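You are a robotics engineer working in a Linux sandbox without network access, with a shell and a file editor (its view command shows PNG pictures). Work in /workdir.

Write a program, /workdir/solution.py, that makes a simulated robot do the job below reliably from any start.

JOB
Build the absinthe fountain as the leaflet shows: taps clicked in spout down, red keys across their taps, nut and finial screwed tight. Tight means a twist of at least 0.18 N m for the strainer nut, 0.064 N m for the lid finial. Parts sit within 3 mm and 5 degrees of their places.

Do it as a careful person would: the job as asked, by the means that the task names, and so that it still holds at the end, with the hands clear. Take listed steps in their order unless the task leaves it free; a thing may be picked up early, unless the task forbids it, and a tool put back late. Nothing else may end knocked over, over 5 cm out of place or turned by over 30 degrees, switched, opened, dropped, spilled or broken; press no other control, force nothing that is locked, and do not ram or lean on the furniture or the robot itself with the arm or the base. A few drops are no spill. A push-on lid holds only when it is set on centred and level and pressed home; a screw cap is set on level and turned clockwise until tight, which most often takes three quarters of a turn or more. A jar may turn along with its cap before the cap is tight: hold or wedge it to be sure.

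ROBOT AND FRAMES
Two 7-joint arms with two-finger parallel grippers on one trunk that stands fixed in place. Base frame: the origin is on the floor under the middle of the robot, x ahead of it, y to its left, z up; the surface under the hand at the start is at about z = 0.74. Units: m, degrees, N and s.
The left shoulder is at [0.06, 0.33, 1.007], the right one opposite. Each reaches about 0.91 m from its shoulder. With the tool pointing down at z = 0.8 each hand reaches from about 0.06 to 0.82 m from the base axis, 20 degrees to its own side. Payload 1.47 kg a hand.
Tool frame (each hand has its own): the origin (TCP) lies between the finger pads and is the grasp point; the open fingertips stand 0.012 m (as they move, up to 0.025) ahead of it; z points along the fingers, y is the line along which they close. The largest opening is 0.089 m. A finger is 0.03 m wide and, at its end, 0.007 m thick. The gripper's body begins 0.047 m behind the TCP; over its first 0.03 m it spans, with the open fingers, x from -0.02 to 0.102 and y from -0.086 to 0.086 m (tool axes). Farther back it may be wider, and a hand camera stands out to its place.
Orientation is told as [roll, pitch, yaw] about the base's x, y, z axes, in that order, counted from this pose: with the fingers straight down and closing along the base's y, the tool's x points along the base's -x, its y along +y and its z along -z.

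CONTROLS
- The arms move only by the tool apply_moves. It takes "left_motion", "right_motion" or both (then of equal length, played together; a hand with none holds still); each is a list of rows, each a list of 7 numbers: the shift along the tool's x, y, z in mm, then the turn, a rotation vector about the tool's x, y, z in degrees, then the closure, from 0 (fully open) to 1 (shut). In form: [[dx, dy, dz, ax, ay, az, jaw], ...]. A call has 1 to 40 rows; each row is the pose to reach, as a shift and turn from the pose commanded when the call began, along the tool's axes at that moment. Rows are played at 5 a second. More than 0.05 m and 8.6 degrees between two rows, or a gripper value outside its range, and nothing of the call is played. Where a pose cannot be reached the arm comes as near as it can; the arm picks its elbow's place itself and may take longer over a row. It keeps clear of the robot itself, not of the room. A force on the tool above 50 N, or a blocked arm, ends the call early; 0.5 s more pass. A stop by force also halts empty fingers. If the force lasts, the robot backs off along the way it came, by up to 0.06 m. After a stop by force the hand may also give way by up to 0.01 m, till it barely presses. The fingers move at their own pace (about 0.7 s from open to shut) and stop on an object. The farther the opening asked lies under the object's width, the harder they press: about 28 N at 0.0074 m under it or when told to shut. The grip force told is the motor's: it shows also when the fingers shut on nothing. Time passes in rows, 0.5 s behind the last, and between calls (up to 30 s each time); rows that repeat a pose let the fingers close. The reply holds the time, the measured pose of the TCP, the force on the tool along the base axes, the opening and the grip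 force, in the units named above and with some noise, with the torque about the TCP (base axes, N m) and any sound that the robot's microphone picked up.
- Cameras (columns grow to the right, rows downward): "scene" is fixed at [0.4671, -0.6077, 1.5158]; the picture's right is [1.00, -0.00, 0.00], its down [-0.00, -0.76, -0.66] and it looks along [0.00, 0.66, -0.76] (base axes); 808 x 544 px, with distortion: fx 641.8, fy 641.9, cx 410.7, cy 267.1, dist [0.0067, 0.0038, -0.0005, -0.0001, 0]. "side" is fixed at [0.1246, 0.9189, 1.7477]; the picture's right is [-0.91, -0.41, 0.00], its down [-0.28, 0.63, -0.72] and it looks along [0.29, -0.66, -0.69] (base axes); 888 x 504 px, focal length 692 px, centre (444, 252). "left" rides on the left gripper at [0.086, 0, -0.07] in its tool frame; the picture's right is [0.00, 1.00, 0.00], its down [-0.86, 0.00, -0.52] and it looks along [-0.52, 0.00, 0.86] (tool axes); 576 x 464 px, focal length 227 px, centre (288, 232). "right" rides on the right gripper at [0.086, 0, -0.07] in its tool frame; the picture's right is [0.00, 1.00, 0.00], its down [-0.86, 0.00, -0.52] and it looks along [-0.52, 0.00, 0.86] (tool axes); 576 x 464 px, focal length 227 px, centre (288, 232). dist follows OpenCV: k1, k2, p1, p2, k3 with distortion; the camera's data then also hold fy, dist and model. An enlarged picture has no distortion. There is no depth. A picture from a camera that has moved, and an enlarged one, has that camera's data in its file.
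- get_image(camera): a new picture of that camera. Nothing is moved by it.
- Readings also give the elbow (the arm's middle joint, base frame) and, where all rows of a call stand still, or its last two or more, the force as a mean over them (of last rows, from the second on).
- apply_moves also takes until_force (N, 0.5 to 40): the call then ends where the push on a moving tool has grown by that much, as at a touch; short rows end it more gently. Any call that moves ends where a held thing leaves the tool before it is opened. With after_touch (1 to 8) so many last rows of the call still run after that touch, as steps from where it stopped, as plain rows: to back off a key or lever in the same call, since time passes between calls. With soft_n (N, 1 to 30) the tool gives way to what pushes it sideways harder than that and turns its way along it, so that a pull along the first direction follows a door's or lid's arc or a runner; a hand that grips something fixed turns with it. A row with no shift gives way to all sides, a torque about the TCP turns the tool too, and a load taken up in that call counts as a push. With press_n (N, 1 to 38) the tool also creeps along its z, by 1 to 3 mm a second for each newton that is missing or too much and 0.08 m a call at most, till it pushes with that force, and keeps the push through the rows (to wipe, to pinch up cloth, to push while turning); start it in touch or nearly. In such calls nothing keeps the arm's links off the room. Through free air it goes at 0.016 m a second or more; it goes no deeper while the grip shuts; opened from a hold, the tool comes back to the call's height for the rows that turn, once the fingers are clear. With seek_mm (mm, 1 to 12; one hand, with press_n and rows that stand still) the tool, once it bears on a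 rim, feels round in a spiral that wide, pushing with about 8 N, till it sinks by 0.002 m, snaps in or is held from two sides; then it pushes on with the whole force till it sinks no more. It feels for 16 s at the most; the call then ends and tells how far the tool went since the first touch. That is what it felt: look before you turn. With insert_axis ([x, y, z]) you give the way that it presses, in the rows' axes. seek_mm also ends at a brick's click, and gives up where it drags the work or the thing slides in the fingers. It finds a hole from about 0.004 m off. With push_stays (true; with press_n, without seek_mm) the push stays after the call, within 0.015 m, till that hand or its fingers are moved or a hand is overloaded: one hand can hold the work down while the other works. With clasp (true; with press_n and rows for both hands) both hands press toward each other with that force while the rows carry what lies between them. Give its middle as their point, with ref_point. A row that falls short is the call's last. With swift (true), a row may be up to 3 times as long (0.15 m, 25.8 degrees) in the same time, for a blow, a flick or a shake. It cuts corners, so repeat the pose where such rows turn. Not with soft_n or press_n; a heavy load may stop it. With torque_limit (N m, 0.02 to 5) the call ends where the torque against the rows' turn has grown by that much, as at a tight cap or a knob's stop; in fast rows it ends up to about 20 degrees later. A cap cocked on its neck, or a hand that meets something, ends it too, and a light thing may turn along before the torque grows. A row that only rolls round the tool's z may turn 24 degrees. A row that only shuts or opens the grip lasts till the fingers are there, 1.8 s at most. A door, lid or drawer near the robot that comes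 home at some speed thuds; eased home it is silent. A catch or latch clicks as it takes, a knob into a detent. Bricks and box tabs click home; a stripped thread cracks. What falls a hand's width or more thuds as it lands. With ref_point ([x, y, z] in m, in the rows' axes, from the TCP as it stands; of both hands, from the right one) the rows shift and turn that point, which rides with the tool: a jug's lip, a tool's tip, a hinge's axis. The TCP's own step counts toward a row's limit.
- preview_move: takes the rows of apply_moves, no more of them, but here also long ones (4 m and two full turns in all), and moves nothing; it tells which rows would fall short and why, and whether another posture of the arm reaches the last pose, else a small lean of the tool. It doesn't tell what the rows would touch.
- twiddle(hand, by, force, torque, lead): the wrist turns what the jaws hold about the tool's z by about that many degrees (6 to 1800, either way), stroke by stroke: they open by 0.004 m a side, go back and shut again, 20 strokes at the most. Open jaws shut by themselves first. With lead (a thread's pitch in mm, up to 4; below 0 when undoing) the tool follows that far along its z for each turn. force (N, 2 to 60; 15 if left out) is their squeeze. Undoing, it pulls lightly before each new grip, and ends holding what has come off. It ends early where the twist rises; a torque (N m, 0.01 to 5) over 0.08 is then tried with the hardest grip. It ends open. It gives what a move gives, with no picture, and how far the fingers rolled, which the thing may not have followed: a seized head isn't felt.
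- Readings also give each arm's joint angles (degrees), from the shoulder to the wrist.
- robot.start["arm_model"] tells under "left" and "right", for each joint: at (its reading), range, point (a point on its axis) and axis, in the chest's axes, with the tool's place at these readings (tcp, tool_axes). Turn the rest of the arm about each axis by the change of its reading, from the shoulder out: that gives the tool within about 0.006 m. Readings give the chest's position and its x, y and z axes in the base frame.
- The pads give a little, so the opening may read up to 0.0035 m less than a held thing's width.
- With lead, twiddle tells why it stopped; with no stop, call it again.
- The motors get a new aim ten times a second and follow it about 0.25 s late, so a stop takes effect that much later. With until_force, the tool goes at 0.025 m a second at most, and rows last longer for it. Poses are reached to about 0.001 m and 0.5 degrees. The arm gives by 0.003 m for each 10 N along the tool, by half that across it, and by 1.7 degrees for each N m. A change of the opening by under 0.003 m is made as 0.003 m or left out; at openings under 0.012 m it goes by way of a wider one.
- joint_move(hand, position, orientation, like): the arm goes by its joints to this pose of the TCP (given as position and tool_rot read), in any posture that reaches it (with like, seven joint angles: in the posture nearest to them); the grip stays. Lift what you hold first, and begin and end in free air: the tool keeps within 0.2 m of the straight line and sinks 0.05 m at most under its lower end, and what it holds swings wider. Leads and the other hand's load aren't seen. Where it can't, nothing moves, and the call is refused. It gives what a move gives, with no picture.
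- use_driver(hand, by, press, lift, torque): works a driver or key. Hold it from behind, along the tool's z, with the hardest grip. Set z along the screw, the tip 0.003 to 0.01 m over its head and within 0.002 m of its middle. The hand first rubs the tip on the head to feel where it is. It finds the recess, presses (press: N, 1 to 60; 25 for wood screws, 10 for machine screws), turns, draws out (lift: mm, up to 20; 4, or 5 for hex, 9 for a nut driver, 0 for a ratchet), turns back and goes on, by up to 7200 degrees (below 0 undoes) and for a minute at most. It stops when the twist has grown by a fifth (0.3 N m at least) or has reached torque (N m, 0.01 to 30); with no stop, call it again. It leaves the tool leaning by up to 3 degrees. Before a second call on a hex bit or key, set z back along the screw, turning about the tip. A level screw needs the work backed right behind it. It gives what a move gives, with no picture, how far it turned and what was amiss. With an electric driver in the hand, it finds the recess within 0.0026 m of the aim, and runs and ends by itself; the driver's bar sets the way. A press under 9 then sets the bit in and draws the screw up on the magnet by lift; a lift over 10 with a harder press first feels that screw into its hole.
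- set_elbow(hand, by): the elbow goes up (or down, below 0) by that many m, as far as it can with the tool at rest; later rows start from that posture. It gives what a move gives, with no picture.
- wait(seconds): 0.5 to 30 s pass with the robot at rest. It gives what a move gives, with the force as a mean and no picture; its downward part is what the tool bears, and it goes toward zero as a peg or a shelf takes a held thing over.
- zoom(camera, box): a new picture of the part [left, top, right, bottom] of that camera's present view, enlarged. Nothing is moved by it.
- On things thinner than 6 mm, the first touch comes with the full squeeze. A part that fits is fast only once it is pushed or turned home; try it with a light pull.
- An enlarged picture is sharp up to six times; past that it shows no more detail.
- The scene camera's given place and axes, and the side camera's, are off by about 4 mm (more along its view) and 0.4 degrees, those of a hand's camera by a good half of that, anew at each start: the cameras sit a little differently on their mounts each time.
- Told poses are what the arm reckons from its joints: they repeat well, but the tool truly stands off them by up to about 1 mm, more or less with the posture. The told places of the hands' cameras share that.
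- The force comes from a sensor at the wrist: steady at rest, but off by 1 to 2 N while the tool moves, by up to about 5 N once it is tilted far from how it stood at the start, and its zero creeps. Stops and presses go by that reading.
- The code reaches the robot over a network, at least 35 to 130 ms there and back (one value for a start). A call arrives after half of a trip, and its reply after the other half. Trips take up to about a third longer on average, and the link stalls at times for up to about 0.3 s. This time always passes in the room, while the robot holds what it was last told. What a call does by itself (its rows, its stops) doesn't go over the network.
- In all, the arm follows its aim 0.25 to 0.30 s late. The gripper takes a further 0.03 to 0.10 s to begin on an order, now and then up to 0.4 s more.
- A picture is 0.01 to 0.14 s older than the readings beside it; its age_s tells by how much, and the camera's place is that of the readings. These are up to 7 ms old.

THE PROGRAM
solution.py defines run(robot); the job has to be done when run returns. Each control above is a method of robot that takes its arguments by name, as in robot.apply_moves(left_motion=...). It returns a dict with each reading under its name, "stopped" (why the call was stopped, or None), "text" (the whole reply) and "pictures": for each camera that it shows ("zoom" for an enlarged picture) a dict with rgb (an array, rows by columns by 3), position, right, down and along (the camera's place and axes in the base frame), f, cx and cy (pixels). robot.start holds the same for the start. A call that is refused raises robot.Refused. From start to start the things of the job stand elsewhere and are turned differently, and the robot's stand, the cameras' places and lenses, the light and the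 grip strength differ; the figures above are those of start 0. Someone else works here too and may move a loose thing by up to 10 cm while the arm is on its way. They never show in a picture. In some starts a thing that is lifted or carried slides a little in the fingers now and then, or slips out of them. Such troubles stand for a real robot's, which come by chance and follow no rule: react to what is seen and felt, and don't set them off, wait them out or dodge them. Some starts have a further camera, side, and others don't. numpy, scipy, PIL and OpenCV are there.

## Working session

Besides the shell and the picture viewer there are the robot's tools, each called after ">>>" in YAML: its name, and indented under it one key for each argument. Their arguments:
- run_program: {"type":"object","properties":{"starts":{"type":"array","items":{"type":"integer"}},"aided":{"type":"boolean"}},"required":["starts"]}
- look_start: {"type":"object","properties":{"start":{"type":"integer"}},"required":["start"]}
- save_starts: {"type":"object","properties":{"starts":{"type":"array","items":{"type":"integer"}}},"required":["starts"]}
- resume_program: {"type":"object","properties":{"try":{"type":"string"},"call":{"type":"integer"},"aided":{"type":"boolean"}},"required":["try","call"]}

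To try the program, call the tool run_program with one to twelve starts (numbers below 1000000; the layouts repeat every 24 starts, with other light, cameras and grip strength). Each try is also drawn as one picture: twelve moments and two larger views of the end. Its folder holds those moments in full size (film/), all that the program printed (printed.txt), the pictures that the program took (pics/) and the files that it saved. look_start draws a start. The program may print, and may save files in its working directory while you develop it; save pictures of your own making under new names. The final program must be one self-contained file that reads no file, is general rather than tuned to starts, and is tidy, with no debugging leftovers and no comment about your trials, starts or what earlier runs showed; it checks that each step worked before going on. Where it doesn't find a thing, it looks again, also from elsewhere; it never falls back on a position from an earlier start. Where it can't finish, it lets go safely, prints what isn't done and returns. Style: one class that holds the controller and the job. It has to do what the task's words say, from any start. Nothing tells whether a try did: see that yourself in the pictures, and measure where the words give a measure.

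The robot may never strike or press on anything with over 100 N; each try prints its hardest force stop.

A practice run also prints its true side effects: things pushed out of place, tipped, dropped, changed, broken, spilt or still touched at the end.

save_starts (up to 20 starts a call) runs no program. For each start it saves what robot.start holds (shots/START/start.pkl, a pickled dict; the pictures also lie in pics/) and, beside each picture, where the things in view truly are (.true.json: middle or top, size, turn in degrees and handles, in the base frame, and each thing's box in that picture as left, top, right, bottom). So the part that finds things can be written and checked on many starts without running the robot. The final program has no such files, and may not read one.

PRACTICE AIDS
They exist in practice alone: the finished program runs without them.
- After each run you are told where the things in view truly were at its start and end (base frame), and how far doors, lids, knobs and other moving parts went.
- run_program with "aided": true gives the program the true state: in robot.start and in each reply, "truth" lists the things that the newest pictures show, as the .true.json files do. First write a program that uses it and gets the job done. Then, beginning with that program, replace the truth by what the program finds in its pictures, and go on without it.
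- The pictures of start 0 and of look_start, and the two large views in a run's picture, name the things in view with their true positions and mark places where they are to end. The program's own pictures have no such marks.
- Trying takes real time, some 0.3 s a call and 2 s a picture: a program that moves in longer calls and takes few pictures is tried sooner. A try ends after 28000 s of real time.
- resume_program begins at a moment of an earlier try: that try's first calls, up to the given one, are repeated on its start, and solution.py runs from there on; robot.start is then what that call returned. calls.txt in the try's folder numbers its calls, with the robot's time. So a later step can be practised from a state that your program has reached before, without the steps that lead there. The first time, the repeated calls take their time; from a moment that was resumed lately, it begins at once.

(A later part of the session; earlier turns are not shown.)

```bash
cd /workdir; cat src/j_job.py src/i_seating.py
```

```text
    # ------------------------------------------------------------ screwing

    def plan_turning(self, thing):
        """The stance that gives the longest strokes on a screwed part; for the finial, the other hand holds the lid down."""
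        place, parent, found = place_of(thing.seat), thing.seat.parent, []
        chosen = grips(thing.kind, [place], self.supports())
        for hand in HANDS:
            other, steady = OTHER[hand], None
            if parent.kind == "lid":
                sides = pose(parent.pose[:3, 3], rot(2, SIDE[other] * np.array([75, 90, 105, 120])))
                steady = easiest(stances(other, PRESSES, sides, [], self.world(other)).values())
                if not steady:
                    continue
            world = self.world(hand, thing, swept(steady) if steady else ())
            for stance in stances(hand, chosen, place @ ROUND, [shift(z=10)], world).values():
                stance.steady, stance.arc = steady, arc(hand, stance.joints[0], place[:3, 3], gripper(opening_for(stance.grip)), world)
                stance.cost += 400 / (stance.arc.first - stance.arc.last + 1) + (steady.cost if steady else 0) + self.doubt * self.random.random()
                stance.joints = np.vstack([stance.joints, stance.arc.postures[::2]])
                found.append(stance)
        best = easiest(found)
        if not best or best.arc.first - best.arc.last < 30:
            raise Setback(f"no hand has room to turn the {thing.kind}")
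        return best

    def hold_down(self, stance, tool):
        """Lays shut fingers on the lid and keeps them pressed there."""
        hand = stance.hand
        self.approach(stance)
        self.set_jaws(hand, 0)
        self.grips[hand] = stance.grip
        self.move(hand, tool, step=5 * MM, until_force=5)
        if not self.move(hand, shift(z=-15) @ tool, step=1.5 * MM, until_force=3):
            raise Setback("the lid isn't felt")
        self.press(hand, [self.aim[hand]] * 5, 8, push_stays=True)

    def turn_tight(self, stance, thing):
        """Turns a gripped part clockwise, stroke by stroke, till it is tight. The stroke that draws it home goes through in one."""
        hand, swing, thread = stance.hand, stance.arc, THREADS[thing.kind]
        tool, span, at, met, zeros = self.aim[hand], swing.first - swing.last, 0.0, False, []

        def jaws(opening):
            """Opens or shuts the jaws; the axis of the strokes gives way to the force that the grip brings."""
            before = self.force(hand)
            self.set_jaws(hand, opening)
            return pose(0.15 * MM * (before - self.force(hand)) * (1 if opening else -1))

        for _ in range(int(720 * thread.turns / span) + 8):
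            ahead = 360 * thread.turns - thing.turned
            home = met or (thread.rush and -15 < ahead < 30)
            if home:
                by = min(span, thread.pull if met else ahead + thread.rush)
            else:
                by = min(span, ahead - 25) if thread.rush and ahead > 0 else span
            if not (met and at - by >= swing.last):
                change = jaws(opening_for(stance.grip))
                zeros.append(self.twist(hand, thing))
                self.play({hand: swung(tool, thing.pose[:3, 3], at, swing.first, 22)}, swift=True)
                zeros.append(self.twist(hand, thing))
                change, at = jaws(0) @ change, swing.first
                tool, thing.pose = change @ tool, change @ thing.pose
                self.check_grip(hand)
            lower = shift(z=-thread.pitch * np.clip(ahead, 0, by) / 360)
            tool, thing.pose = lower @ tool, lower @ thing.pose
            options = {"swift": True} if home else {"torque_limit": 1.2 * thread.tight}
            stopped = self.play({hand: swung(tool, thing.pose[:3, 3], at, at - by, 22 if home else 8.4)}, **options)
            reached, twist = heading(self.aim[hand][:3, :3] @ tool[0, :3]), self.twist(hand, thing) - np.mean(zeros)
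            thing.turned, at = thing.turned + at - reached, reached
            if home and twist > 1.1 * thread.tight + 0.025:
                self.report(f"the {thing.kind} is tight at {twist:.2f} N m")
                return
            met = stopped or twist > 0.3 * thread.tight + 0.025
        raise Setback(f"the {thing.kind} doesn't get tight")

    def tighten(self, thing):
        """Screws a part home that sits on its stud."""
        stance = self.plan_turning(thing)
        planned = place_of(thing.seat)[:3, 3]
        self.approach(stance)
        self.inspect(thing, stance)
        if stance.steady:
            self.hold_down(stance.steady, pose(place_of(thing.seat)[:3, 3] - planned) @ stance.steady.tool)
        else:
            self.park(OTHER[stance.hand])
        self.close_on(stance.hand, pose(thing.pose[:3, 3] - planned) @ stance.tool, stance.grip)
        self.turn_tight(stance, thing)
        for hand in (stance.hand, OTHER[stance.hand]):
            self.release(hand)
        if not self.approve(thing, stance, strict=False):
            raise Setback(f"the {thing.kind} is tight before it is home")
        if not self.undone():
            for key in self.all("key"):
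                key.done = False
        self.read_foot()

    # ------------------------------------------------------------ the job

    def undone(self):
        """The kinds of which a part is still to be fitted, in the leaflet's order."""
        return [kind for kind in LEAFLET if sum(thing.done for thing in self.all(kind)) < COUNT.get(kind, 1)]

    def free_hands(self, keep=None):
        """Lets go of what is fixed, and sets down what is carried unless it is of the kind to keep and safely held."""
        for hand in HANDS:
            if not self.held[hand]:
                self.release(hand)
        for hand, hold in list(self.held.items()):
            if hold and (hold.thing.kind != keep or self.shaky(hand)):
                self.make_way()
                if not self.set_down(hold.thing):
                    raise Setback(f"there is no place to set the {hold.thing.kind} down")

    def step(self, kind):
        """Does the next thing that this kind needs."""
        unfinished = [thing for thing in self.all(kind) if thing.built and not thing.done]
        if not self.surveyed and not any(self.held.values()):
            self.survey()
            self.read_foot()
            self.surveyed = True
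        elif not unfinished:
            if len(self.fountain()) <= 3 and self.doubt < 1.5 and not any(self.held.values()):
                self.make_room()
            self.put_on(kind)
        else:
            self.make_way()
            (self.tighten if kind in THREADS else self.reseat)(unfinished[0])

    def build(self):
        """Works through the leaflet. After a setback it looks afresh and tries otherwise, till its patience with a part is spent."""
        setbacks = Counter()
        while self.undone():
            kind = self.undone()[0]
            part = kind, sum(thing.done for thing in self.things)
            if setbacks[part] >= 7:
                break
            self.doubt = 0.5 * setbacks[part]
            try:
                self.free_hands(keep=kind if setbacks[part] % 3 else None)
                self.step(kind)
            except Setback as setback:
                self.report(setback)
                setbacks[part] += 1
                self.surveyed = False

    def stand_clear(self):
        """Frees and parks the hands, and tells how the job stands."""
        for action in (self.free_hands, self.free_hands, self.make_way):
            try:
                action()
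            except Setback as setback:
                self.report(setback)
        self.report("not done: " + ", ".join(self.undone()) if self.undone() else "the fountain is built")


def run(robot):
    builder = FountainBuilder(robot)
    try:
        builder.build()
    finally:
        builder.stand_clear()

    # ------------------------------------------------------------ seating

    def seat_pose(self, plan, out=0.0):
        """The tool pose that has the held thing so many mm out from its seat."""
        return place_of(plan.seat, out) @ SYMMETRY[plan.thing.kind][plan.put.index] @ np.linalg.inv(self.held[plan.put.hand].offset)

    def short(self, plan):
        """How many mm the held thing is short of its seat."""
        return (self.tool(plan.put.hand) - self.seat_pose(plan))[:3, 3] @ outward(plan.seat) / MM

    def meeting(self, thing, parent):
        """The points of a thing and of its parent that lie near each other, and the parent's solids there."""
        own, theirs = skin_of(thing), skin_of(parent)
        gaps = cKDTree(own).query(theirs)[0]
        theirs = theirs[gaps < gaps.min() + 45 * MM]
        gaps = cKDTree(theirs).query(own)[0]
        near = distance(solids_of(parent), theirs).min(1) < 3 * MM
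        return own[gaps < gaps.min() + 30 * MM], theirs, SHAPES[parent.kind][near]

    def line_up(self, plan):
        """Brings the held thing before its seat and corrects it by what the cameras see."""
        hand, seat, thing = plan.put.hand, plan.seat, plan.thing
        parent, hold, above = seat.parent, self.held[hand], self.aim[hand]
        if self.move(hand, self.seat_pose(plan, seat.hover + 2), step=4 * MM, until_force=4):
            self.move(hand, above)
        for _ in range(3):
            own, theirs, solids = self.meeting(thing, parent)
            views = self.look_round(plan.put, [(thing, own), (parent, theirs)], np.vstack([skin_of(thing), theirs]), 2)
            self.read_hold(hand, views, parent, solids)
            if self.shaky(hand):
                raise Setback(f"the {thing.kind} has slid in the fingers")
            goal = self.seat_pose(plan, seat.hover)
            d, r = difference(thing.pose, goal @ hold.offset)
            self.move(hand, goal, step=4 * MM, swing=3)
            if np.linalg.norm(d) < 6 * MM and np.linalg.norm(r) < 5:
                return
        raise Setback(f"the {thing.kind} can't be lined up")

    def feed(self, plan, force, slack=3.5, out=-3.0):
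        """Moves the held thing in till it meets this force. If that is over slack mm short of its seat, tries a little to each side."""
        hand, hold = plan.put.hand, self.held[plan.put.hand]
        across = np.linalg.svd(outward(plan.seat)[None])[2][1:]
        rings = np.vstack([np.zeros(3), circle(0.9 * MM, 0, MM), circle(1.8 * MM, 0, 1.1 * MM), np.zeros(3)])
        least, steps = np.inf, []
        while True:
            self.move(hand, self.seat_pose(plan, out), step=2 * MM, until_force=force)
            short = self.short(plan)
            if short <= slack:
                return
            if short < least - 2.5:
                least, steps = short, list(np.diff(rings[:, :2], axis=0) @ across)
            if not steps:
                raise Setback(f"the {plan.thing.kind} stops {short:.0f} mm short of its seat")
            back = self.seat_pose(plan, short + 2.5)
            hold.offset = pose(-steps.pop(0) @ back[:3, :3]) @ hold.offset
            self.play({hand: [back, self.seat_pose(plan, short + 2.5)]})

    def draw_back(self, plan):
        """Draws the held thing back from its seat with no more than a light pull. Tells whether it came."""
        hand, seat = plan.put.hand, plan.seat
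        for _ in range(2):
            left = seat.hover - self.short(plan)
            if left < 2 or not self.move(hand, pose(outward(seat) * left * MM) @ self.aim[hand], step=1.5 * MM, until_force=4):
                self.move(hand, pose(Z * seat.rise * MM) @ self.seat_pose(plan, seat.hover), step=5 * MM)
                return True
        return False

    def click_in(self, plan):
        """Pushes a tap into its socket till it snaps, while the other hand holds the stem against the push."""
        hand, backing, out = plan.put.hand, plan.backing, outward(plan.seat)
        other, snaps = backing.hand, self.snaps
        self.feed(plan, 3, 8, 5)
        self.approach(backing)
        stud = skin_of(self.foot)
        body = make_body(SHAPES["foot"], self.foot.pose, (2, 2, 0.6), 0)
        self.measure([self.picture(other, stud[stud[:, 2] > TABLE + 0.16])], [self.foot], [body])
        self.close_on(other, pose(body.pose[:3, 3], backing.place[:3, :3]) @ backing.grip.tool, backing.grip)
        start, zero = self.tool(hand), {h: self.force(h) for h in HANDS}
        for _ in range(40):
            push, brace = (self.force(h) - zero[h] for h in (hand, other))
            if self.snaps > snaps or push @ out > 44:
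                break
            step = np.interp(push @ out, (25, 35), (1.5, 0.7)) * MM * out
            drift = (start - self.tool(hand))[:3, 3]
            steps = {hand: 0.7 * (drift - out * (drift @ out)) - step, other: 0.2 * MM * (0.86 * push + brace) + 0.7 * step * (push @ out > 2)}
            if self.play({h: [pose(steps[h]) @ self.aim[h]] * 2 for h in HANDS}):
                break
        self.relax(*HANDS)
        self.release(other)
        if self.snaps == snaps:
            raise Setback("the tap doesn't click")

    def press(self, hand, rows, force, **options):
        """Plays rows while the hand pushes straight down."""
        self.play({hand: rows}, press_n=force, insert_axis=(-self.aim[hand][2, :3]).tolist(), **options)

    def start_thread(self, plan):
        """Sets a screwed part on its stud and gives it a first turn under a light push, so that the thread takes."""
        hand, thing = plan.put.hand, plan.thing
        self.feed(plan, 4, 13)
        self.park(OTHER[hand])
        centre = thing.pose[:3, 3]
        swing = arc(hand, self.joints(hand), centre, gripper(self.opening(hand)), self.world(hand))
        thing.turned = min(-swing.last, 30)
        self.press(hand, [self.aim[hand]] * 5, 4)
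        self.press(hand, swung(self.aim[hand], centre, 0, -thing.turned, 7), 4)
        self.held[hand].offset = np.linalg.inv(self.tool(hand)) @ pose(thing.pose[:3, 3], place_of(plan.seat)[:3, :3])
        plan.put.index = 0
        if plan.seat.parent is self.foot and self.draw_back(plan):
            raise Setback(f"the {thing.kind}'s thread doesn't take")

    @contextmanager
    def fitting(self, plan):
        """Lets go of a thing once it is fitted. After a setback it takes the thing off again, unless it sits fast."""
        thing, hand = plan.thing, plan.put.hand
        thing.built = False
        try:
            yield
        except Setback as setback:
            self.release(OTHER[hand])
            if not self.held[hand] or self.draw_back(plan):
                raise
            self.report(setback)
        thing.seat, thing.index, thing.built = plan.seat, plan.put.index, True
        self.release(hand)

    def approve(self, thing, stance=None, strict=True):
        """Checks by eye whether a thing sits in its place, and if so counts it as done."""
        gap, askew = self.inspect(thing, stance)
        thing.done = gap < 3 and askew < (3 if strict and not self.doubt else 4.5)
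        if thing.done:
            thing.pose = place_of(thing.seat) @ SYMMETRY[thing.kind][thing.index]
        self.report(f"the {thing.kind} {'sits' if thing.done else 'is off its seat'}: {gap:.1f} mm, {askew:.1f} degrees")
        return thing.done

    def bring_home(self, plan):
        """Takes the held thing the last of the way."""
        if plan.thing.kind == "tap":
            self.click_in(plan)
        elif plan.thing.kind in THREADS:
            self.start_thread(plan)
        else:
            self.feed(plan, 6)

    def put_on(self, kind):
        """Brings a part of this kind from the table to its seat."""
        plan = self.fetch(kind)
        self.travel(plan.put.hand, plan.put.joints[-1])
        with self.fitting(plan):
            self.line_up(plan)
            self.bring_home(plan)
        if kind not in THREADS:
            self.approve(plan.thing, None if kind == "key" else plan.put)

    def set_right(self, thing):
        """Grips a part that is off its seat and moves it there, or a good part of the way."""
        thing.pose, thing.index = thing.pose @ np.linalg.inv(SYMMETRY[thing.kind][thing.index]), 0
        out = max((thing.pose - place_of(thing.seat))[:3, 3] @ outward(thing.seat) / MM, 0)
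        way = between(thing.pose, place_of(thing.seat, out), 1, 30)
        lead = way[0] @ np.linalg.inv(thing.pose)
        for awkward in (False, True):
            put = easiest(self.options(thing.kind, grips(thing.kind, [thing.pose], self.supports(), awkward), thing.pose, [lead], thing).values())
            if put:
                break
        plan = put and self.with_backing(Record(thing=thing, seat=thing.seat, put=put, cost=0))
        if not plan:
            raise Setback(f"no hand can get at the {thing.kind}")
        self.approach(put)
        self.grasp(put.hand, thing, put.grip, SYMMETRY[thing.kind][put.index])
        with self.fitting(plan):
            self.move(put.hand, self.seat_pose(plan, out) if len(way) == 1 else lead @ self.aim[put.hand], step=2 * MM, swing=2, until_force=8)
            if len(way) == 1:
                self.bring_home(plan)

    def reseat(self, thing):
        """Looks at a part that may be off its seat, and sets it right while it is."""
        for attempt in range(5):
            if self.approve(thing, strict=attempt < 2):
                return
            self.make_way()
            self.set_right(thing)
        raise Setback(f"the {thing.kind} won't sit")
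```

```bash
cd /workdir; cat src/h_handling.py
```

```text
    # ------------------------------------------------------------ choosing how to get a thing to its seat

    def supports(self):
        """The things close over which the pads may have to reach."""
        return skin_of(*[thing for thing in self.things if "holder" in thing.kind or (thing.done and thing.kind == "hub")])

    def options(self, kind, chosen, place, way, without=None, extra=()):
        """The stances of both hands for these grips on a thing at this place."""
        return {key: stance for hand in HANDS
                for key, stance in stances(hand, chosen, place @ SYMMETRY[kind], way, self.world(hand, without, extra)).items()}

    def holder(self, thing):
        return next((hand for hand, hold in self.held.items() if hold and hold.thing is thing), None)

    def picks(self, thing, places=(), extra=()):
        """The stances to pick a thing up with grips that also suit these places; for a held thing, the grip that it has.

        Where there is no other way, the pads come wide and askew, and turn the thing as they close.
        """
        hand = self.holder(thing)
        if hand:
            grip = Record(**{**vars(self.grips[hand]), "tool": np.linalg.inv(self.held[hand].offset)})
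            return {(hand, id(grip)): Record(hand=hand, grip=grip, cost=0.0)}
        for awkward, askew in ((False, 0), (True, 0), (False, 35), (False, -35)):
            chosen = grips(thing.kind, [thing.pose, *places], self.supports(), awkward)
            if askew:
                chosen = [Record(**{**vars(grip), "spare": 44}) for grip in chosen]
            place = about(middle(thing), askew) @ thing.pose
            found = self.options(thing.kind, chosen, place, LIFT, extra=extra)
            for stance in found.values():
                stance.turned, stance.askew = np.linalg.inv(thing.pose) @ place @ SYMMETRY[thing.kind][stance.index], askew
            if found:
                break
        return found

    def seatings(self, thing, chosen, seat):
        return self.options(thing.kind, chosen, place_of(seat), leads(seat), thing)

    def choose(self, things, seats):
        """Shares the things out to the seats and gives the plan for the hardest pair; None if none can go straight there."""
        picks = [self.picks(thing) for thing in things]
        chosen = grips_of(stance for found in picks for stance in found.values())
        puts = [self.seatings(things[0], chosen, seat) for seat in seats]
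        plans = {(i, j): pairs(picks[i], puts[j]) for i in range(len(things)) for j in range(len(seats))}
        costs = np.full((len(things), len(seats)), 50.0)
        for (i, j), found in plans.items():
            for plan in found:
                plan.thing, plan.seat = things[i], seats[j]
                plan.cost += self.doubt * self.random.random()
                costs[i, j] = min(costs[i, j], plan.cost)
        for pair in sorted(zip(*linear_sum_assignment(costs)), key=lambda pair: -costs[pair]):
            found = plans[pair]
            best = cheapest([plan.cost for plan in found], lambda k: self.with_backing(found[k]))
            if best:
                return best
        return None

    def stem_grips(self, low):
        """The grips low on the stem, or else those on the stud at its top."""
        return [grip for grip in grips("foot", [self.foot.pose], self.supports()) if (grip.width > 10) == low]

    def with_backing(self, plan):
        """The plan with, for a tap, a stance in which the other hand holds the stem against the push."""
        if plan.thing.kind != "tap":
            return plan
        hand = OTHER[plan.put.hand]
        askew = np.array([0, -15, 15, 180, 165, 195])
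        places = pose(self.foot.pose[:3, 3], rot(2, heading(outward(plan.seat)) + 90 + askew))
        pusher = arm_skin(plan.put.hand, plan.put.joints[0], 20)
        plan.backing = easiest(stances(hand, self.stem_grips(False), places, [], self.world(hand, extra=[pusher])).values())
        if not plan.backing:
            return None
        plan.backing.place = places[plan.backing.index]
        plan.cost += plan.backing.cost
        return plan

    def free_spots(self, thing, count):
        """Places on the table with the most room round them, within easy reach and well off the fountain."""
        grid = cells(((self.area[0, 0] + 0.06, 0.76), (max(self.area[1, 0] + 0.06, -0.42), 0.4)), 10 * MM, TABLE).reshape(-1, 3)
        others = np.vstack([self.clutter, skin_of(*[other for other in self.things if other is not thing])])
        space = cKDTree(others[:, :2]).query(grid[:, :2])[0] - np.ptp(SKINS[thing.kind]) / 2
        worth = np.minimum(space, 0.05) - 0.1 * np.linalg.norm(grid[:, :2] - (0.52, 0), axis=1)
        worth += np.minimum(np.linalg.norm(grid - self.foot.pose[:3, 3], axis=1) - 0.21, 0)
        worth[space < 12 * MM] = -np.inf
        spots = []
        while len(spots) < count and worth.max() > -np.inf:
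            spots.append(grid[worth.argmax()])
            worth[np.linalg.norm(grid - spots[-1], axis=1) < 0.08] = -np.inf
        return spots

    def stopover(self, thing, seats, rest):
        """A plan to put the thing down in this rest, such that it can be picked up for one of the seats, if any are given."""
        kind, lying = thing.kind, resting(thing.kind, rest)
        level = pose(Z * TABLE) @ lying
        picks = self.picks(thing, [level])
        later = grips(kind, [level], self.supports())
        puts = {key: put for seat in seats for key, put in self.seatings(thing, later, seat).items()}
        if not picks or (seats and not puts):
            return None
        yaws = [0] if rest[0] is UPRIGHT and len(SYMMETRY[kind]) > 4 else np.arange(0, 360, 30)
        plans = []
        for spot, yaw in product(self.free_spots(thing, 4), self.random.permutation(yaws)):
            place = pose(spot, rot(2, yaw)) @ lying
            onward = [plan.cost for plan in pairs(self.options(kind, grips_of(puts.values()), place, LIFT, thing), puts)] if seats else [0]
            for plan in pairs(picks, self.options(kind, grips_of(picks.values()), place, [shift(z=30)], thing)) if onward else ():
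                plan.cost += min(onward) + self.doubt * self.random.random()
                plan.thing, plan.place = thing, place
                plans.append(plan)
            if len({id(plan.place) for plan in plans}) >= 3:
                break
        return min(plans, key=lambda plan: plan.cost, default=None)

    def relay(self, thing, seats):
        """A plan to pass the thing from a hand that can pick it up to the other, with a grip that suits one of the seats."""
        later = [choice.grips[0] for choice in grip_choices(thing.kind)]
        puts = [put for seat in seats for put in self.seatings(thing, later, seat).values()]
        symmetry = SYMMETRY[thing.kind][::1 + 5 * (len(SYMMETRY[thing.kind]) > 4)]
        choices = [Record(pick=pick, put=put, turned=turned, tool=turned @ put.grip.tool)
                   for pick, put, turned in product(self.picks(thing).values(), puts, symmetry) if pick.hand != put.hand]
        bounds = [c.pick.cost + c.pick.grip.cost + c.put.cost + c.put.grip.cost + 3 * (1 + c.pick.grip.tool[:3, 2] @ c.tool[:3, 2])
                  for c in choices]
        worlds = {hand: self.world(hand, thing) for hand in HANDS}
        places = pose(self.random.uniform((0.4, -0.12, TABLE + 0.14), (0.52, 0.12, TABLE + 0.22), (300, 3)),
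                      Rotation.from_quat(self.random.normal(size=(300, 4))).as_matrix())
        found = []
        for i in np.argsort(bounds)[:600]:
            plan = choices[i]
            giver, taker = (plan.pick.hand, plan.pick.grip.tool, plan.pick.grip), (plan.put.hand, plan.tool, plan.put.grip)
            plan.cost = bounds[i] + crowding(between_hands(giver[1:], taker[1:]) - MM)
            plan.thing, plan.meeting = thing, plan.cost < np.inf and meet(giver, taker, places, worlds)
            if plan.meeting:
                found.append(plan)
            if len(found) >= 8:
                break
        return min(found, key=lambda plan: plan.cost + plan.meeting.cost, default=None)

    # ------------------------------------------------------------ handling

    def grasp(self, hand, thing, grip, turned):
        """Closes a hand on a thing, which it regards as turned so."""
        self.close_on(hand, thing.pose @ turned @ grip.tool, grip)
        self.held[hand] = Record(thing=thing, offset=np.linalg.inv(grip.tool))

    def twirl(self, hand, thing, degrees):
        """Turns a thing on the table that is caught askew between the pads, as far as there is room."""
        centre = apply(self.tool(hand), (0, 0, 0.015))
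        swing = arc(hand, self.joints(hand), centre, gripper(self.opening(hand))[12:], self.world(hand, thing))
        self.play({hand: swung(self.aim[hand], centre, 0, np.clip(degrees, swing.last, swing.first), 5)}, until_force=6)

    def take(self, plan):
        """Picks a thing up from the table, unless it is held. Tells whether it has it; a close look may call for another plan."""
        thing, hand = plan.thing, plan.pick.hand
        if self.held[hand]:
            return True
        self.approach(plan.pick)
        if not self.confirm(hand, thing):
            return False
        try:
            self.grasp(hand, thing, plan.pick.grip, plan.pick.turned)
        except Setback:
            if plan.pick.askew and not self.jaws[hand]:
                self.twirl(hand, thing, plan.pick.askew)
            raise
        if self.move(hand, LIFT[0] @ self.aim[hand], step=6 * MM):
            raise Setback(f"the {thing.kind} doesn't lift freely")
        return True

    def put_down(self, plan):
        """Sets the held thing down on the table."""
        hand, thing = plan.put.hand, plan.thing
        self.travel(hand, plan.put.joints[-1])
        self.read_hold(hand, self.look_round(plan.put, [(thing, skin_of(thing))], skin_of(thing), 1))
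        goal = plan.place @ SYMMETRY[thing.kind][plan.put.index] @ np.linalg.inv(self.held[hand].offset)
        self.move(hand, pose(Z * 8 * MM) @ goal, step=4 * MM, until_force=5)
        self.move(hand, pose(Z * -4 * MM) @ goal, step=MM, until_force=3)
        self.release(hand)
        thing.pose = plan.place

    def set_down(self, thing, seats=()):
        """Moves a thing to a free spot, upright if it can be, and fit to go on to one of the seats. Tells whether there is a way."""
        rests = [(UPRIGHT, 0)] + [rest for rest in RESTS[thing.kind] if rest[0] is not UPRIGHT]
        plan = next(filter(None, (self.stopover(thing, seats, rest) for rest in rests)), None)
        if plan and self.take(plan):
            self.put_down(plan)
        return bool(plan)

    def hand_over(self, thing, seats):
        """Picks a thing up and passes it to the other hand. Tells whether there is a way."""
        plan = self.relay(thing, seats)
        if plan and self.take(plan):
            give, accept = plan.meeting.give, plan.meeting.accept
            self.travel(give.hand, give.joints[0])
            self.approach(accept)
            self.read_hold(give.hand, [self.picture(hand, skin_of(thing)) for hand in HANDS])
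            self.grasp(accept.hand, thing, accept.grip, plan.turned)
            self.release(give.hand)
        return bool(plan)

    def make_way(self):
        """Parks the hands that hold nothing."""
        for hand in HANDS:
            if not self.held[hand]:
                self.park(hand)

    def fetch(self, kind):
        """Gets a thing of this kind into a hand, with a grip that suits a free seat, and gives the plan."""
        seats = seats_for(kind, self.fountain())
        for _ in range(6):
            self.make_way()
            things = list(filter(self.holder, self.loose(kind))) or self.loose(kind)
            if not things:
                raise Setback(f"no {kind} was found")
            plan = self.choose(things, seats)
            if plan:
                if self.take(plan):
                    return plan
            elif not (any(self.set_down(thing, seats) or self.hand_over(thing, seats) for thing in things) or any(map(self.set_down, things))):
                raise Setback(f"no hand can get the {kind} to its seat")
        raise Setback(f"the {kind} won't lie so that it can be fitted")

    def hemmed_in(self, thing, ghosts):
        """Whether a loose thing would be in the way of these things to come, or hard to get at beside them."""
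        if np.linalg.norm((thing.pose - ghosts[0].pose)[:3, 3]) > 0.22:
            return False
        if distance(solids_of(ghosts[0]), skin_of(thing)).min() < 6 * MM:
            return True
        pick = easiest(self.picks(thing, extra=[skin_of(*ghosts)]).values())
        return not pick or pick.cost + pick.grip.cost > 6

    def draw_nearer(self, way):
        """Slides the foot over the table by its stem."""
        passed = [skin_of(*[thing for thing in self.things if not thing.built]) - way]
        stance = easiest(self.options("foot", self.stem_grips(True), self.foot.pose, [], extra=passed).values())
        if not stance or room_for(moved(pose(way), solids_of(self.foot)), self.world("left", self.foot)) < 3 * MM:
            return
        hand = stance.hand
        self.approach(stance)
        self.close_on(hand, stance.tool, stance.grip)
        self.drawn_nearer = True
        self.play({hand: between(stance.tool, pose(way + Z * MM) @ stance.tool, 3 * MM, 5)})
        self.relax(hand)
        self.relocate(self.foot, pose((self.tool(hand) - stance.tool)[:3, 3] * (1, 1, 0)) @ self.foot.pose)
        self.release(hand)
        self.read_foot()

    def make_room(self):
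        """Moves aside the parts that the fountain would hem in, and draws the foot nearer if its far side is out of reach."""
        far = self.foot.pose[0, 3] > 0.69 and not self.drawn_nearer and len(self.fountain()) == 1
        way = -X * 38 * MM * far
        ghosts = [make_thing(thing.kind, pose(way) @ thing.pose) for thing in self.fountain()]
        for kind in LEAFLET:
            ghosts += [make_thing(kind, place_of(seat)) for seat in seats_for(kind, ghosts)]
            for thing in self.loose(kind):
                self.make_way()
                if self.hemmed_in(thing, ghosts):
                    self.set_down(thing)
        if far:
            self.make_way()
            self.draw_nearer(way)
```

```bash
cd /workdir; cat src/g_looking.py
```

```text
    # ------------------------------------------------------------ looking

    def picture(self, hand, points=None):
        """A view from a hand's camera: all that it sees, or enlarged on the points."""
        self.rest()
        lens = self.lenses[hand]
        size = np.array(lens["rgb"].shape[1::-1], float)
        camera = self.tool(hand) @ self.cameras.get(hand, CAMERA)
        centre, half = size / 2, size / 2
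        if points is not None:
            seen = apply(np.linalg.inv(camera), points)
            pixels = seen[:, :2] / np.maximum(seen[:, 2:], 0.02) * lens["f"] + (lens["cx"], lens["cy"])
            half = half * np.clip(((np.ptp(pixels, axis=0) + 24) / size).max(), 1 / 6, 1)
            centre = np.clip((pixels.min(0) + pixels.max(0)) / 2, half, size - half)
        frame = np.clip(np.r_[centre - half, centre + half], 0, np.r_[size, size])
        picture = self.robot.zoom(camera=hand, box=frame.tolist())["pictures"]["zoom"]
        other = OTHER[hand]
        hands = join(moved(self.tool(hand), gripper(self.opening(hand))[:14]), moved(self.tool(other), gripper(self.opening(other))))
        view = make_view(picture, camera, hands)
        view.hands = hands
        return view

    def screens(self, others, seen):
        """The solids of the other things that may hide those to be seen. Only what lies in the bowl is looked at through it."""
        solids = solids_of(*others)
        return opaque(solids) if any(thing and thing.kind in ("bowl", "nut") for thing in seen) else solids

    def measure(self, views, things, bodies):
        """Fits the bodies of these things to the views, in which the other things may hide them."""
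        others = self.screens([thing for thing in self.things if not any(thing is own for own in things)], things)
        for view in views:
            view.blockers = join(view.hands, others)
        wider = [Record(**{**vars(body), "freedom": 3 * body.freedom}) for body in bodies]
        fit(views, bodies, 1.5 * MM)
        if min(body.quality for body in bodies) < 0.5:
            fit(views, wider, 1.5 * MM)
            if sum(wide.quality - body.quality for wide, body in zip(wider, bodies)) > 0.08:
                for body, wide in zip(bodies, wider):
                    vars(body).update(vars(wide))

    def calibrate(self, hand):
        """Finds where the camera sits on the hand, from how it sees the open pads."""
        tool, skin = self.tool(hand), surface(pads(FULL_OPENING))
        views = [self.picture(hand, apply(tool, skin[skin[:, 1] * side > 0])) for side in (-1, 1)]
        for view in views:
            view.camera, view.eye, view.blockers = CAMERA, CAMERA[:3, 3], NOTHING
        body = make_body(pads(FULL_OPENING), np.eye(4), 2.5, 0)
        fit(views, [body], 0)
        self.cameras[hand] = np.linalg.inv(body.pose) @ CAMERA if body.quality > 0.45 else CAMERA

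    def aim_camera(self, hand, centre, directions, costs, distances, world):
        """Takes the camera to the best place from which it sees the centre from one of the directions."""
        spans, rolls, tips = np.array(list(product(distances, np.arange(0, 360, 30), (0, 20)))).T
        solids = gripper(FULL_OPENING)
        here = self.joints(hand)

        def from_direction(i):
            d = directions[i]
            facing = pose(centre, rot(2, heading(d)) @ rot(1, angle(d, Z) + 180))
            tools = facing @ shift(z=-spans / MM) @ turn(2, rolls) @ turn(0, -tips) @ np.linalg.inv(CAMERA)
            strain, joints = follow(hand, tools[:, None])
            strain += costs[i] + 6 * (spans - min(distances)) + tips / 100 + np.abs(joints[:, 0] - here).sum(1) / 1000

            def check(k):
                return Record(cost=strain[k], joints=joints[k, 0]) if room(hand, joints[k, 0], solids, world) > 0.9 * AMPLE else None

            return cheapest(strain, check, 12)

        best = cheapest(costs + 0.3, from_direction)
        if not best:
            raise Setback(f"the {hand} camera finds no place to look from")
        self.travel(hand, best.joints)
        if self.jaws[hand] < FULL_OPENING:
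            self.set_jaws(hand, FULL_OPENING)

    def watch(self, hand, marks, other_eye=None, extra=(), steep=False):
        """Takes the camera to where it sees the marks (points, by thing) well, and from another side than the other eye."""
        centre = np.vstack([points for _, points in marks]).mean(0)
        directions = np.array([rot(2, a) @ rot(1, -e) @ X for a, e in product(range(0, 360, 20), (18, 30, 45, 60, 75))])
        costs = (8 * (1 - directions[:, 2]) if steep else 0.5 * np.abs(directions[:, 2] - 0.5)) + self.doubt * self.random.random(len(directions))
        if other_eye is not None:
            costs += 4 * (1 - np.sin(np.radians(angle(directions, other_eye - centre))))
        other = moved(self.tool(OTHER[hand]), gripper(self.opening(OTHER[hand])))
        for thing, points in marks:
            near = [t for t in self.things if t is not thing and np.linalg.norm(t.pose[:3, 3] - centre) < 0.3]
            blockers = join(other, self.screens(near, [seen for seen, _ in marks]))
            points = self.random.permutation(points)[:40]
            shown = np.array([1 - hidden(blockers, centre + 0.2 * d, points, MM).mean() for d in directions])
            costs += 4 * (1 - shown / (shown.max() + 1e-6))
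        self.aim_camera(hand, centre, directions, costs, (0.19, 0.24, 0.3), self.world(hand, extra=extra))

    def overlook(self, hand, spot):
        """A wide view of the table from above the spot."""
        directions = unit(np.array([Z] + list(Z + 0.3 * circle(1, 0, 1))))
        self.aim_camera(hand, np.r_[spot, TABLE], directions, 0.02 * angle(directions, Z), (0.36, 0.42, 0.48), self.world(hand))
        if hand not in self.cameras:
            self.calibrate(hand)
        view = self.picture(hand)
        view.shares, view.open = classify(view), uncovered(view, view.hands)
        return view

    def survey(self):
        """Looks the table over and finds all that isn't built in yet; looks from further places while something is missing."""
        known = self.fountain()
        views = []
        for attempt in range(3):
            for hand in HANDS:
                self.park(OTHER[hand])
                for spot in ((0.72, 0.22), (0.56, 0.03), (0.46, 0.25)):
                    jitter = self.random.uniform(-0.08, 0.08, 2) * (attempt > 0 or self.doubt > 0)
                    views.append(self.overlook(hand, np.multiply(spot, (1, SIDE[hand])) + jitter))
            self.area = table_top(views)
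            self.things = known + recognise(views, self.area, known)
            if not self.things:
                continue
            self.clutter = find_clutter(views, self.area, self.things)
            if all(len(self.all(kind)) == COUNT.get(kind, 1) for kind in SHAPES):
                break
        self.park(HANDS[-1])
        if not self.all("foot"):
            raise Setback("no foot was found")

    def relocate(self, thing, at):
        """Corrects a thing's pose, and that of everything built together with it."""
        change = at @ np.linalg.inv(thing.pose)
        for other in self.things:
            if other is thing or (thing.built and other.built):
                other.pose = change @ other.pose

    def confirm(self, hand, thing):
        """Takes a close look at a thing on the table before it is picked up."""
        view = self.picture(hand, skin_of(thing))
        bodies = [on_table(make_thing(thing.kind, at), 3, 8) for at in [thing.pose] + thing.rivals]
        for body in bodies:
            self.measure([view], [thing], [body])
        best = max(bodies, key=lambda body: body.seen * (body.quality - 0.3 + 0.04 * (body is bodies[0])))
        if best.quality < 0.4:
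            raise Setback(f"the {thing.kind} isn't where it was")
        thing.pose, thing.rivals = best.pose, []
        return best is bodies[0]

    def standing(self, built, at, shifts, turns):
        """Built things, to be fitted as one with their foot at this pose."""
        return make_body(moved(np.linalg.inv(self.foot.pose), solids_of(*built)), at, shifts, (0, 0, turns), pivot=np.zeros(3))

    def carried(self, hand, sunk):
        """What a hand holds, to be fitted: it may have sunk (mm), slid and turned between the pads."""
        hold, axes = self.held[hand], self.tool(hand)[:3, :3]
        at = pose(axes @ (axes[2] * (1, 0, 1)) * -sunk * MM) @ hold.thing.pose
        return make_body(SHAPES[hold.thing.kind], at, (2.5, 0.6, 2.5), (1.5, 4, 2.5), axes,
                         apply(np.linalg.inv(at) @ self.tool(hand), (0, 0, 0.015)))

    def look_round(self, stance, marks, points, sides):
        """Views of the points from a hand's own camera, and from so many sides by the other hand, which stays out of its way."""
        hand = stance.hand
        views = [self.picture(hand, points)]
        for side in range(sides):
            self.watch(OTHER[hand], marks, views[-1].eye if side == sides - 1 else None, swept(stance))
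            views.append(self.picture(OTHER[hand], points))
        return views

    def look_closely(self, marks, points, steep=False):
        """Views of the points from two sides, one by each hand; the first may have to be from above."""
        first = HANDS[int(points[:, 1].mean() > self.foot.pose[1, 3] + 0.04) if steep else 0]
        self.watch(first, marks, steep=steep)
        self.watch(OTHER[first], marks, apply(self.tool(first), CAMERA[:3, 3]))
        return [self.picture(hand, points) for hand in HANDS]

    def read_foot(self):
        """Takes a close look at the top of the stem, to learn where the foot stands and how it is turned."""
        foot = self.foot
        foot.built = True
        top = skin_of(*self.fountain())
        top = top[np.abs(top[:, 2] - TABLE - 0.16) < 0.035]
        views = self.look_closely([(foot, top)], top)
        bodies = [self.standing(self.fountain(), foot.pose @ turn(2, yaw), (2, 2, 0.6), 6) for yaw in range(-30, 60, 15)]
        for body in bodies:
            self.measure(views, self.fountain(), [body])
        best = max(bodies, key=lambda body: body.quality)
        if best.quality < 0.35:
            raise Setback("the stem isn't seen where it should be")
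        self.relocate(foot, best.pose)

    def read_hold(self, hand, views, parent=None, solids=None):
        """Learns how the thing lies between the pads and, from these solids of it, where its parent stands."""
        hold, fits = self.held[hand], []
        for sunk in (0, 13, 26):
            bodies = [make_body(solids, parent.pose, (1.5, 1.5, 0.6), (0, 0, 2), pivot=np.zeros(3))] if parent else []
            bodies.append(self.carried(hand, sunk))
            self.measure(views, [hold.thing, parent], bodies)
            fits.append(Record(bodies=bodies, cost=0.06 * (sunk > 0) - bodies[-1].quality))
            if bodies[-1].quality > 0.62:
                break
        bodies = min(fits, key=lambda found: found.cost).bodies
        if min(body.quality for body in bodies) < 0.35:
            raise Setback(f"the {hold.thing.kind} isn't seen in the hand as it should be")
        hold.offset, hold.thing.pose = np.linalg.inv(self.tool(hand)) @ bodies[-1].pose, bodies[-1].pose
        if parent:
            self.relocate(parent, bodies[0].pose)

    def read_key(self, key, views):
        """Finds which way a key's wing points. Tells whether there is anything red."""
        bodies = [make_body(SHAPES["key"], key.pose @ turn(2, yaw), 1.5, (1, 1, 6)) for yaw in range(-80, 100, 20)]
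        for body in bodies:
            self.measure(views, [key], [body])
        key.pose = max(bodies, key=lambda body: body.quality).pose
        wing = apply(key.pose, shift(np.arange(-8, 9, 2), 0, 26)[:, :3, 3])
        return any(np.median(sample(view.colours[..., 0], project(view, wing))) > 0.5 for view in views)

    def inspect(self, thing, stance=None):
        """Measures where a built thing sits; tells how far (mm) and by how much (degrees) it is out of its seat.

        With a stance, that hand looks from where it is.
        """
        key = thing.kind == "key"
        others = [other for other in self.fountain() if other is not thing and (not key or other.kind in ("sleeve", "hub", "tap"))]
        skin, rest = skin_of(thing), skin_of(*others)
        marks, points = [(thing, skin)], np.vstack([skin, rest[cKDTree(skin).query(rest)[0] < 35 * MM]])
        views = self.look_round(stance, marks, points, 1 + (self.doubt > 0)) if stance else self.look_closely(marks, points, key)
        there = not key or self.read_key(thing, views)
        fixed = self.standing(others, self.foot.pose, (1.5, 1.5, 1), 1)
        seated = make_body(SHAPES[thing.kind], thing.pose, 1.5, (1, 1, 3))
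        self.measure(views, others + [thing], [fixed, seated])
        if not there or min(fixed.quality, seated.quality) < 0.3:
            thing.built = fixed.quality < 0.3 or not self.doubt
            raise Setback(f"the {thing.kind} isn't seen in its place")
        self.relocate(self.foot, fixed.pose)
        differences = [difference(place, seated.pose) for place in place_of(thing.seat) @ SYMMETRY[thing.kind]]
        thing.index = np.argmin([np.linalg.norm(r) for _, r in differences])
        thing.pose, (d, r) = seated.pose, differences[thing.index]
        if len(differences) > 4:
            r = r[:2]
        return np.linalg.norm(d) / MM, np.linalg.norm(r)
```

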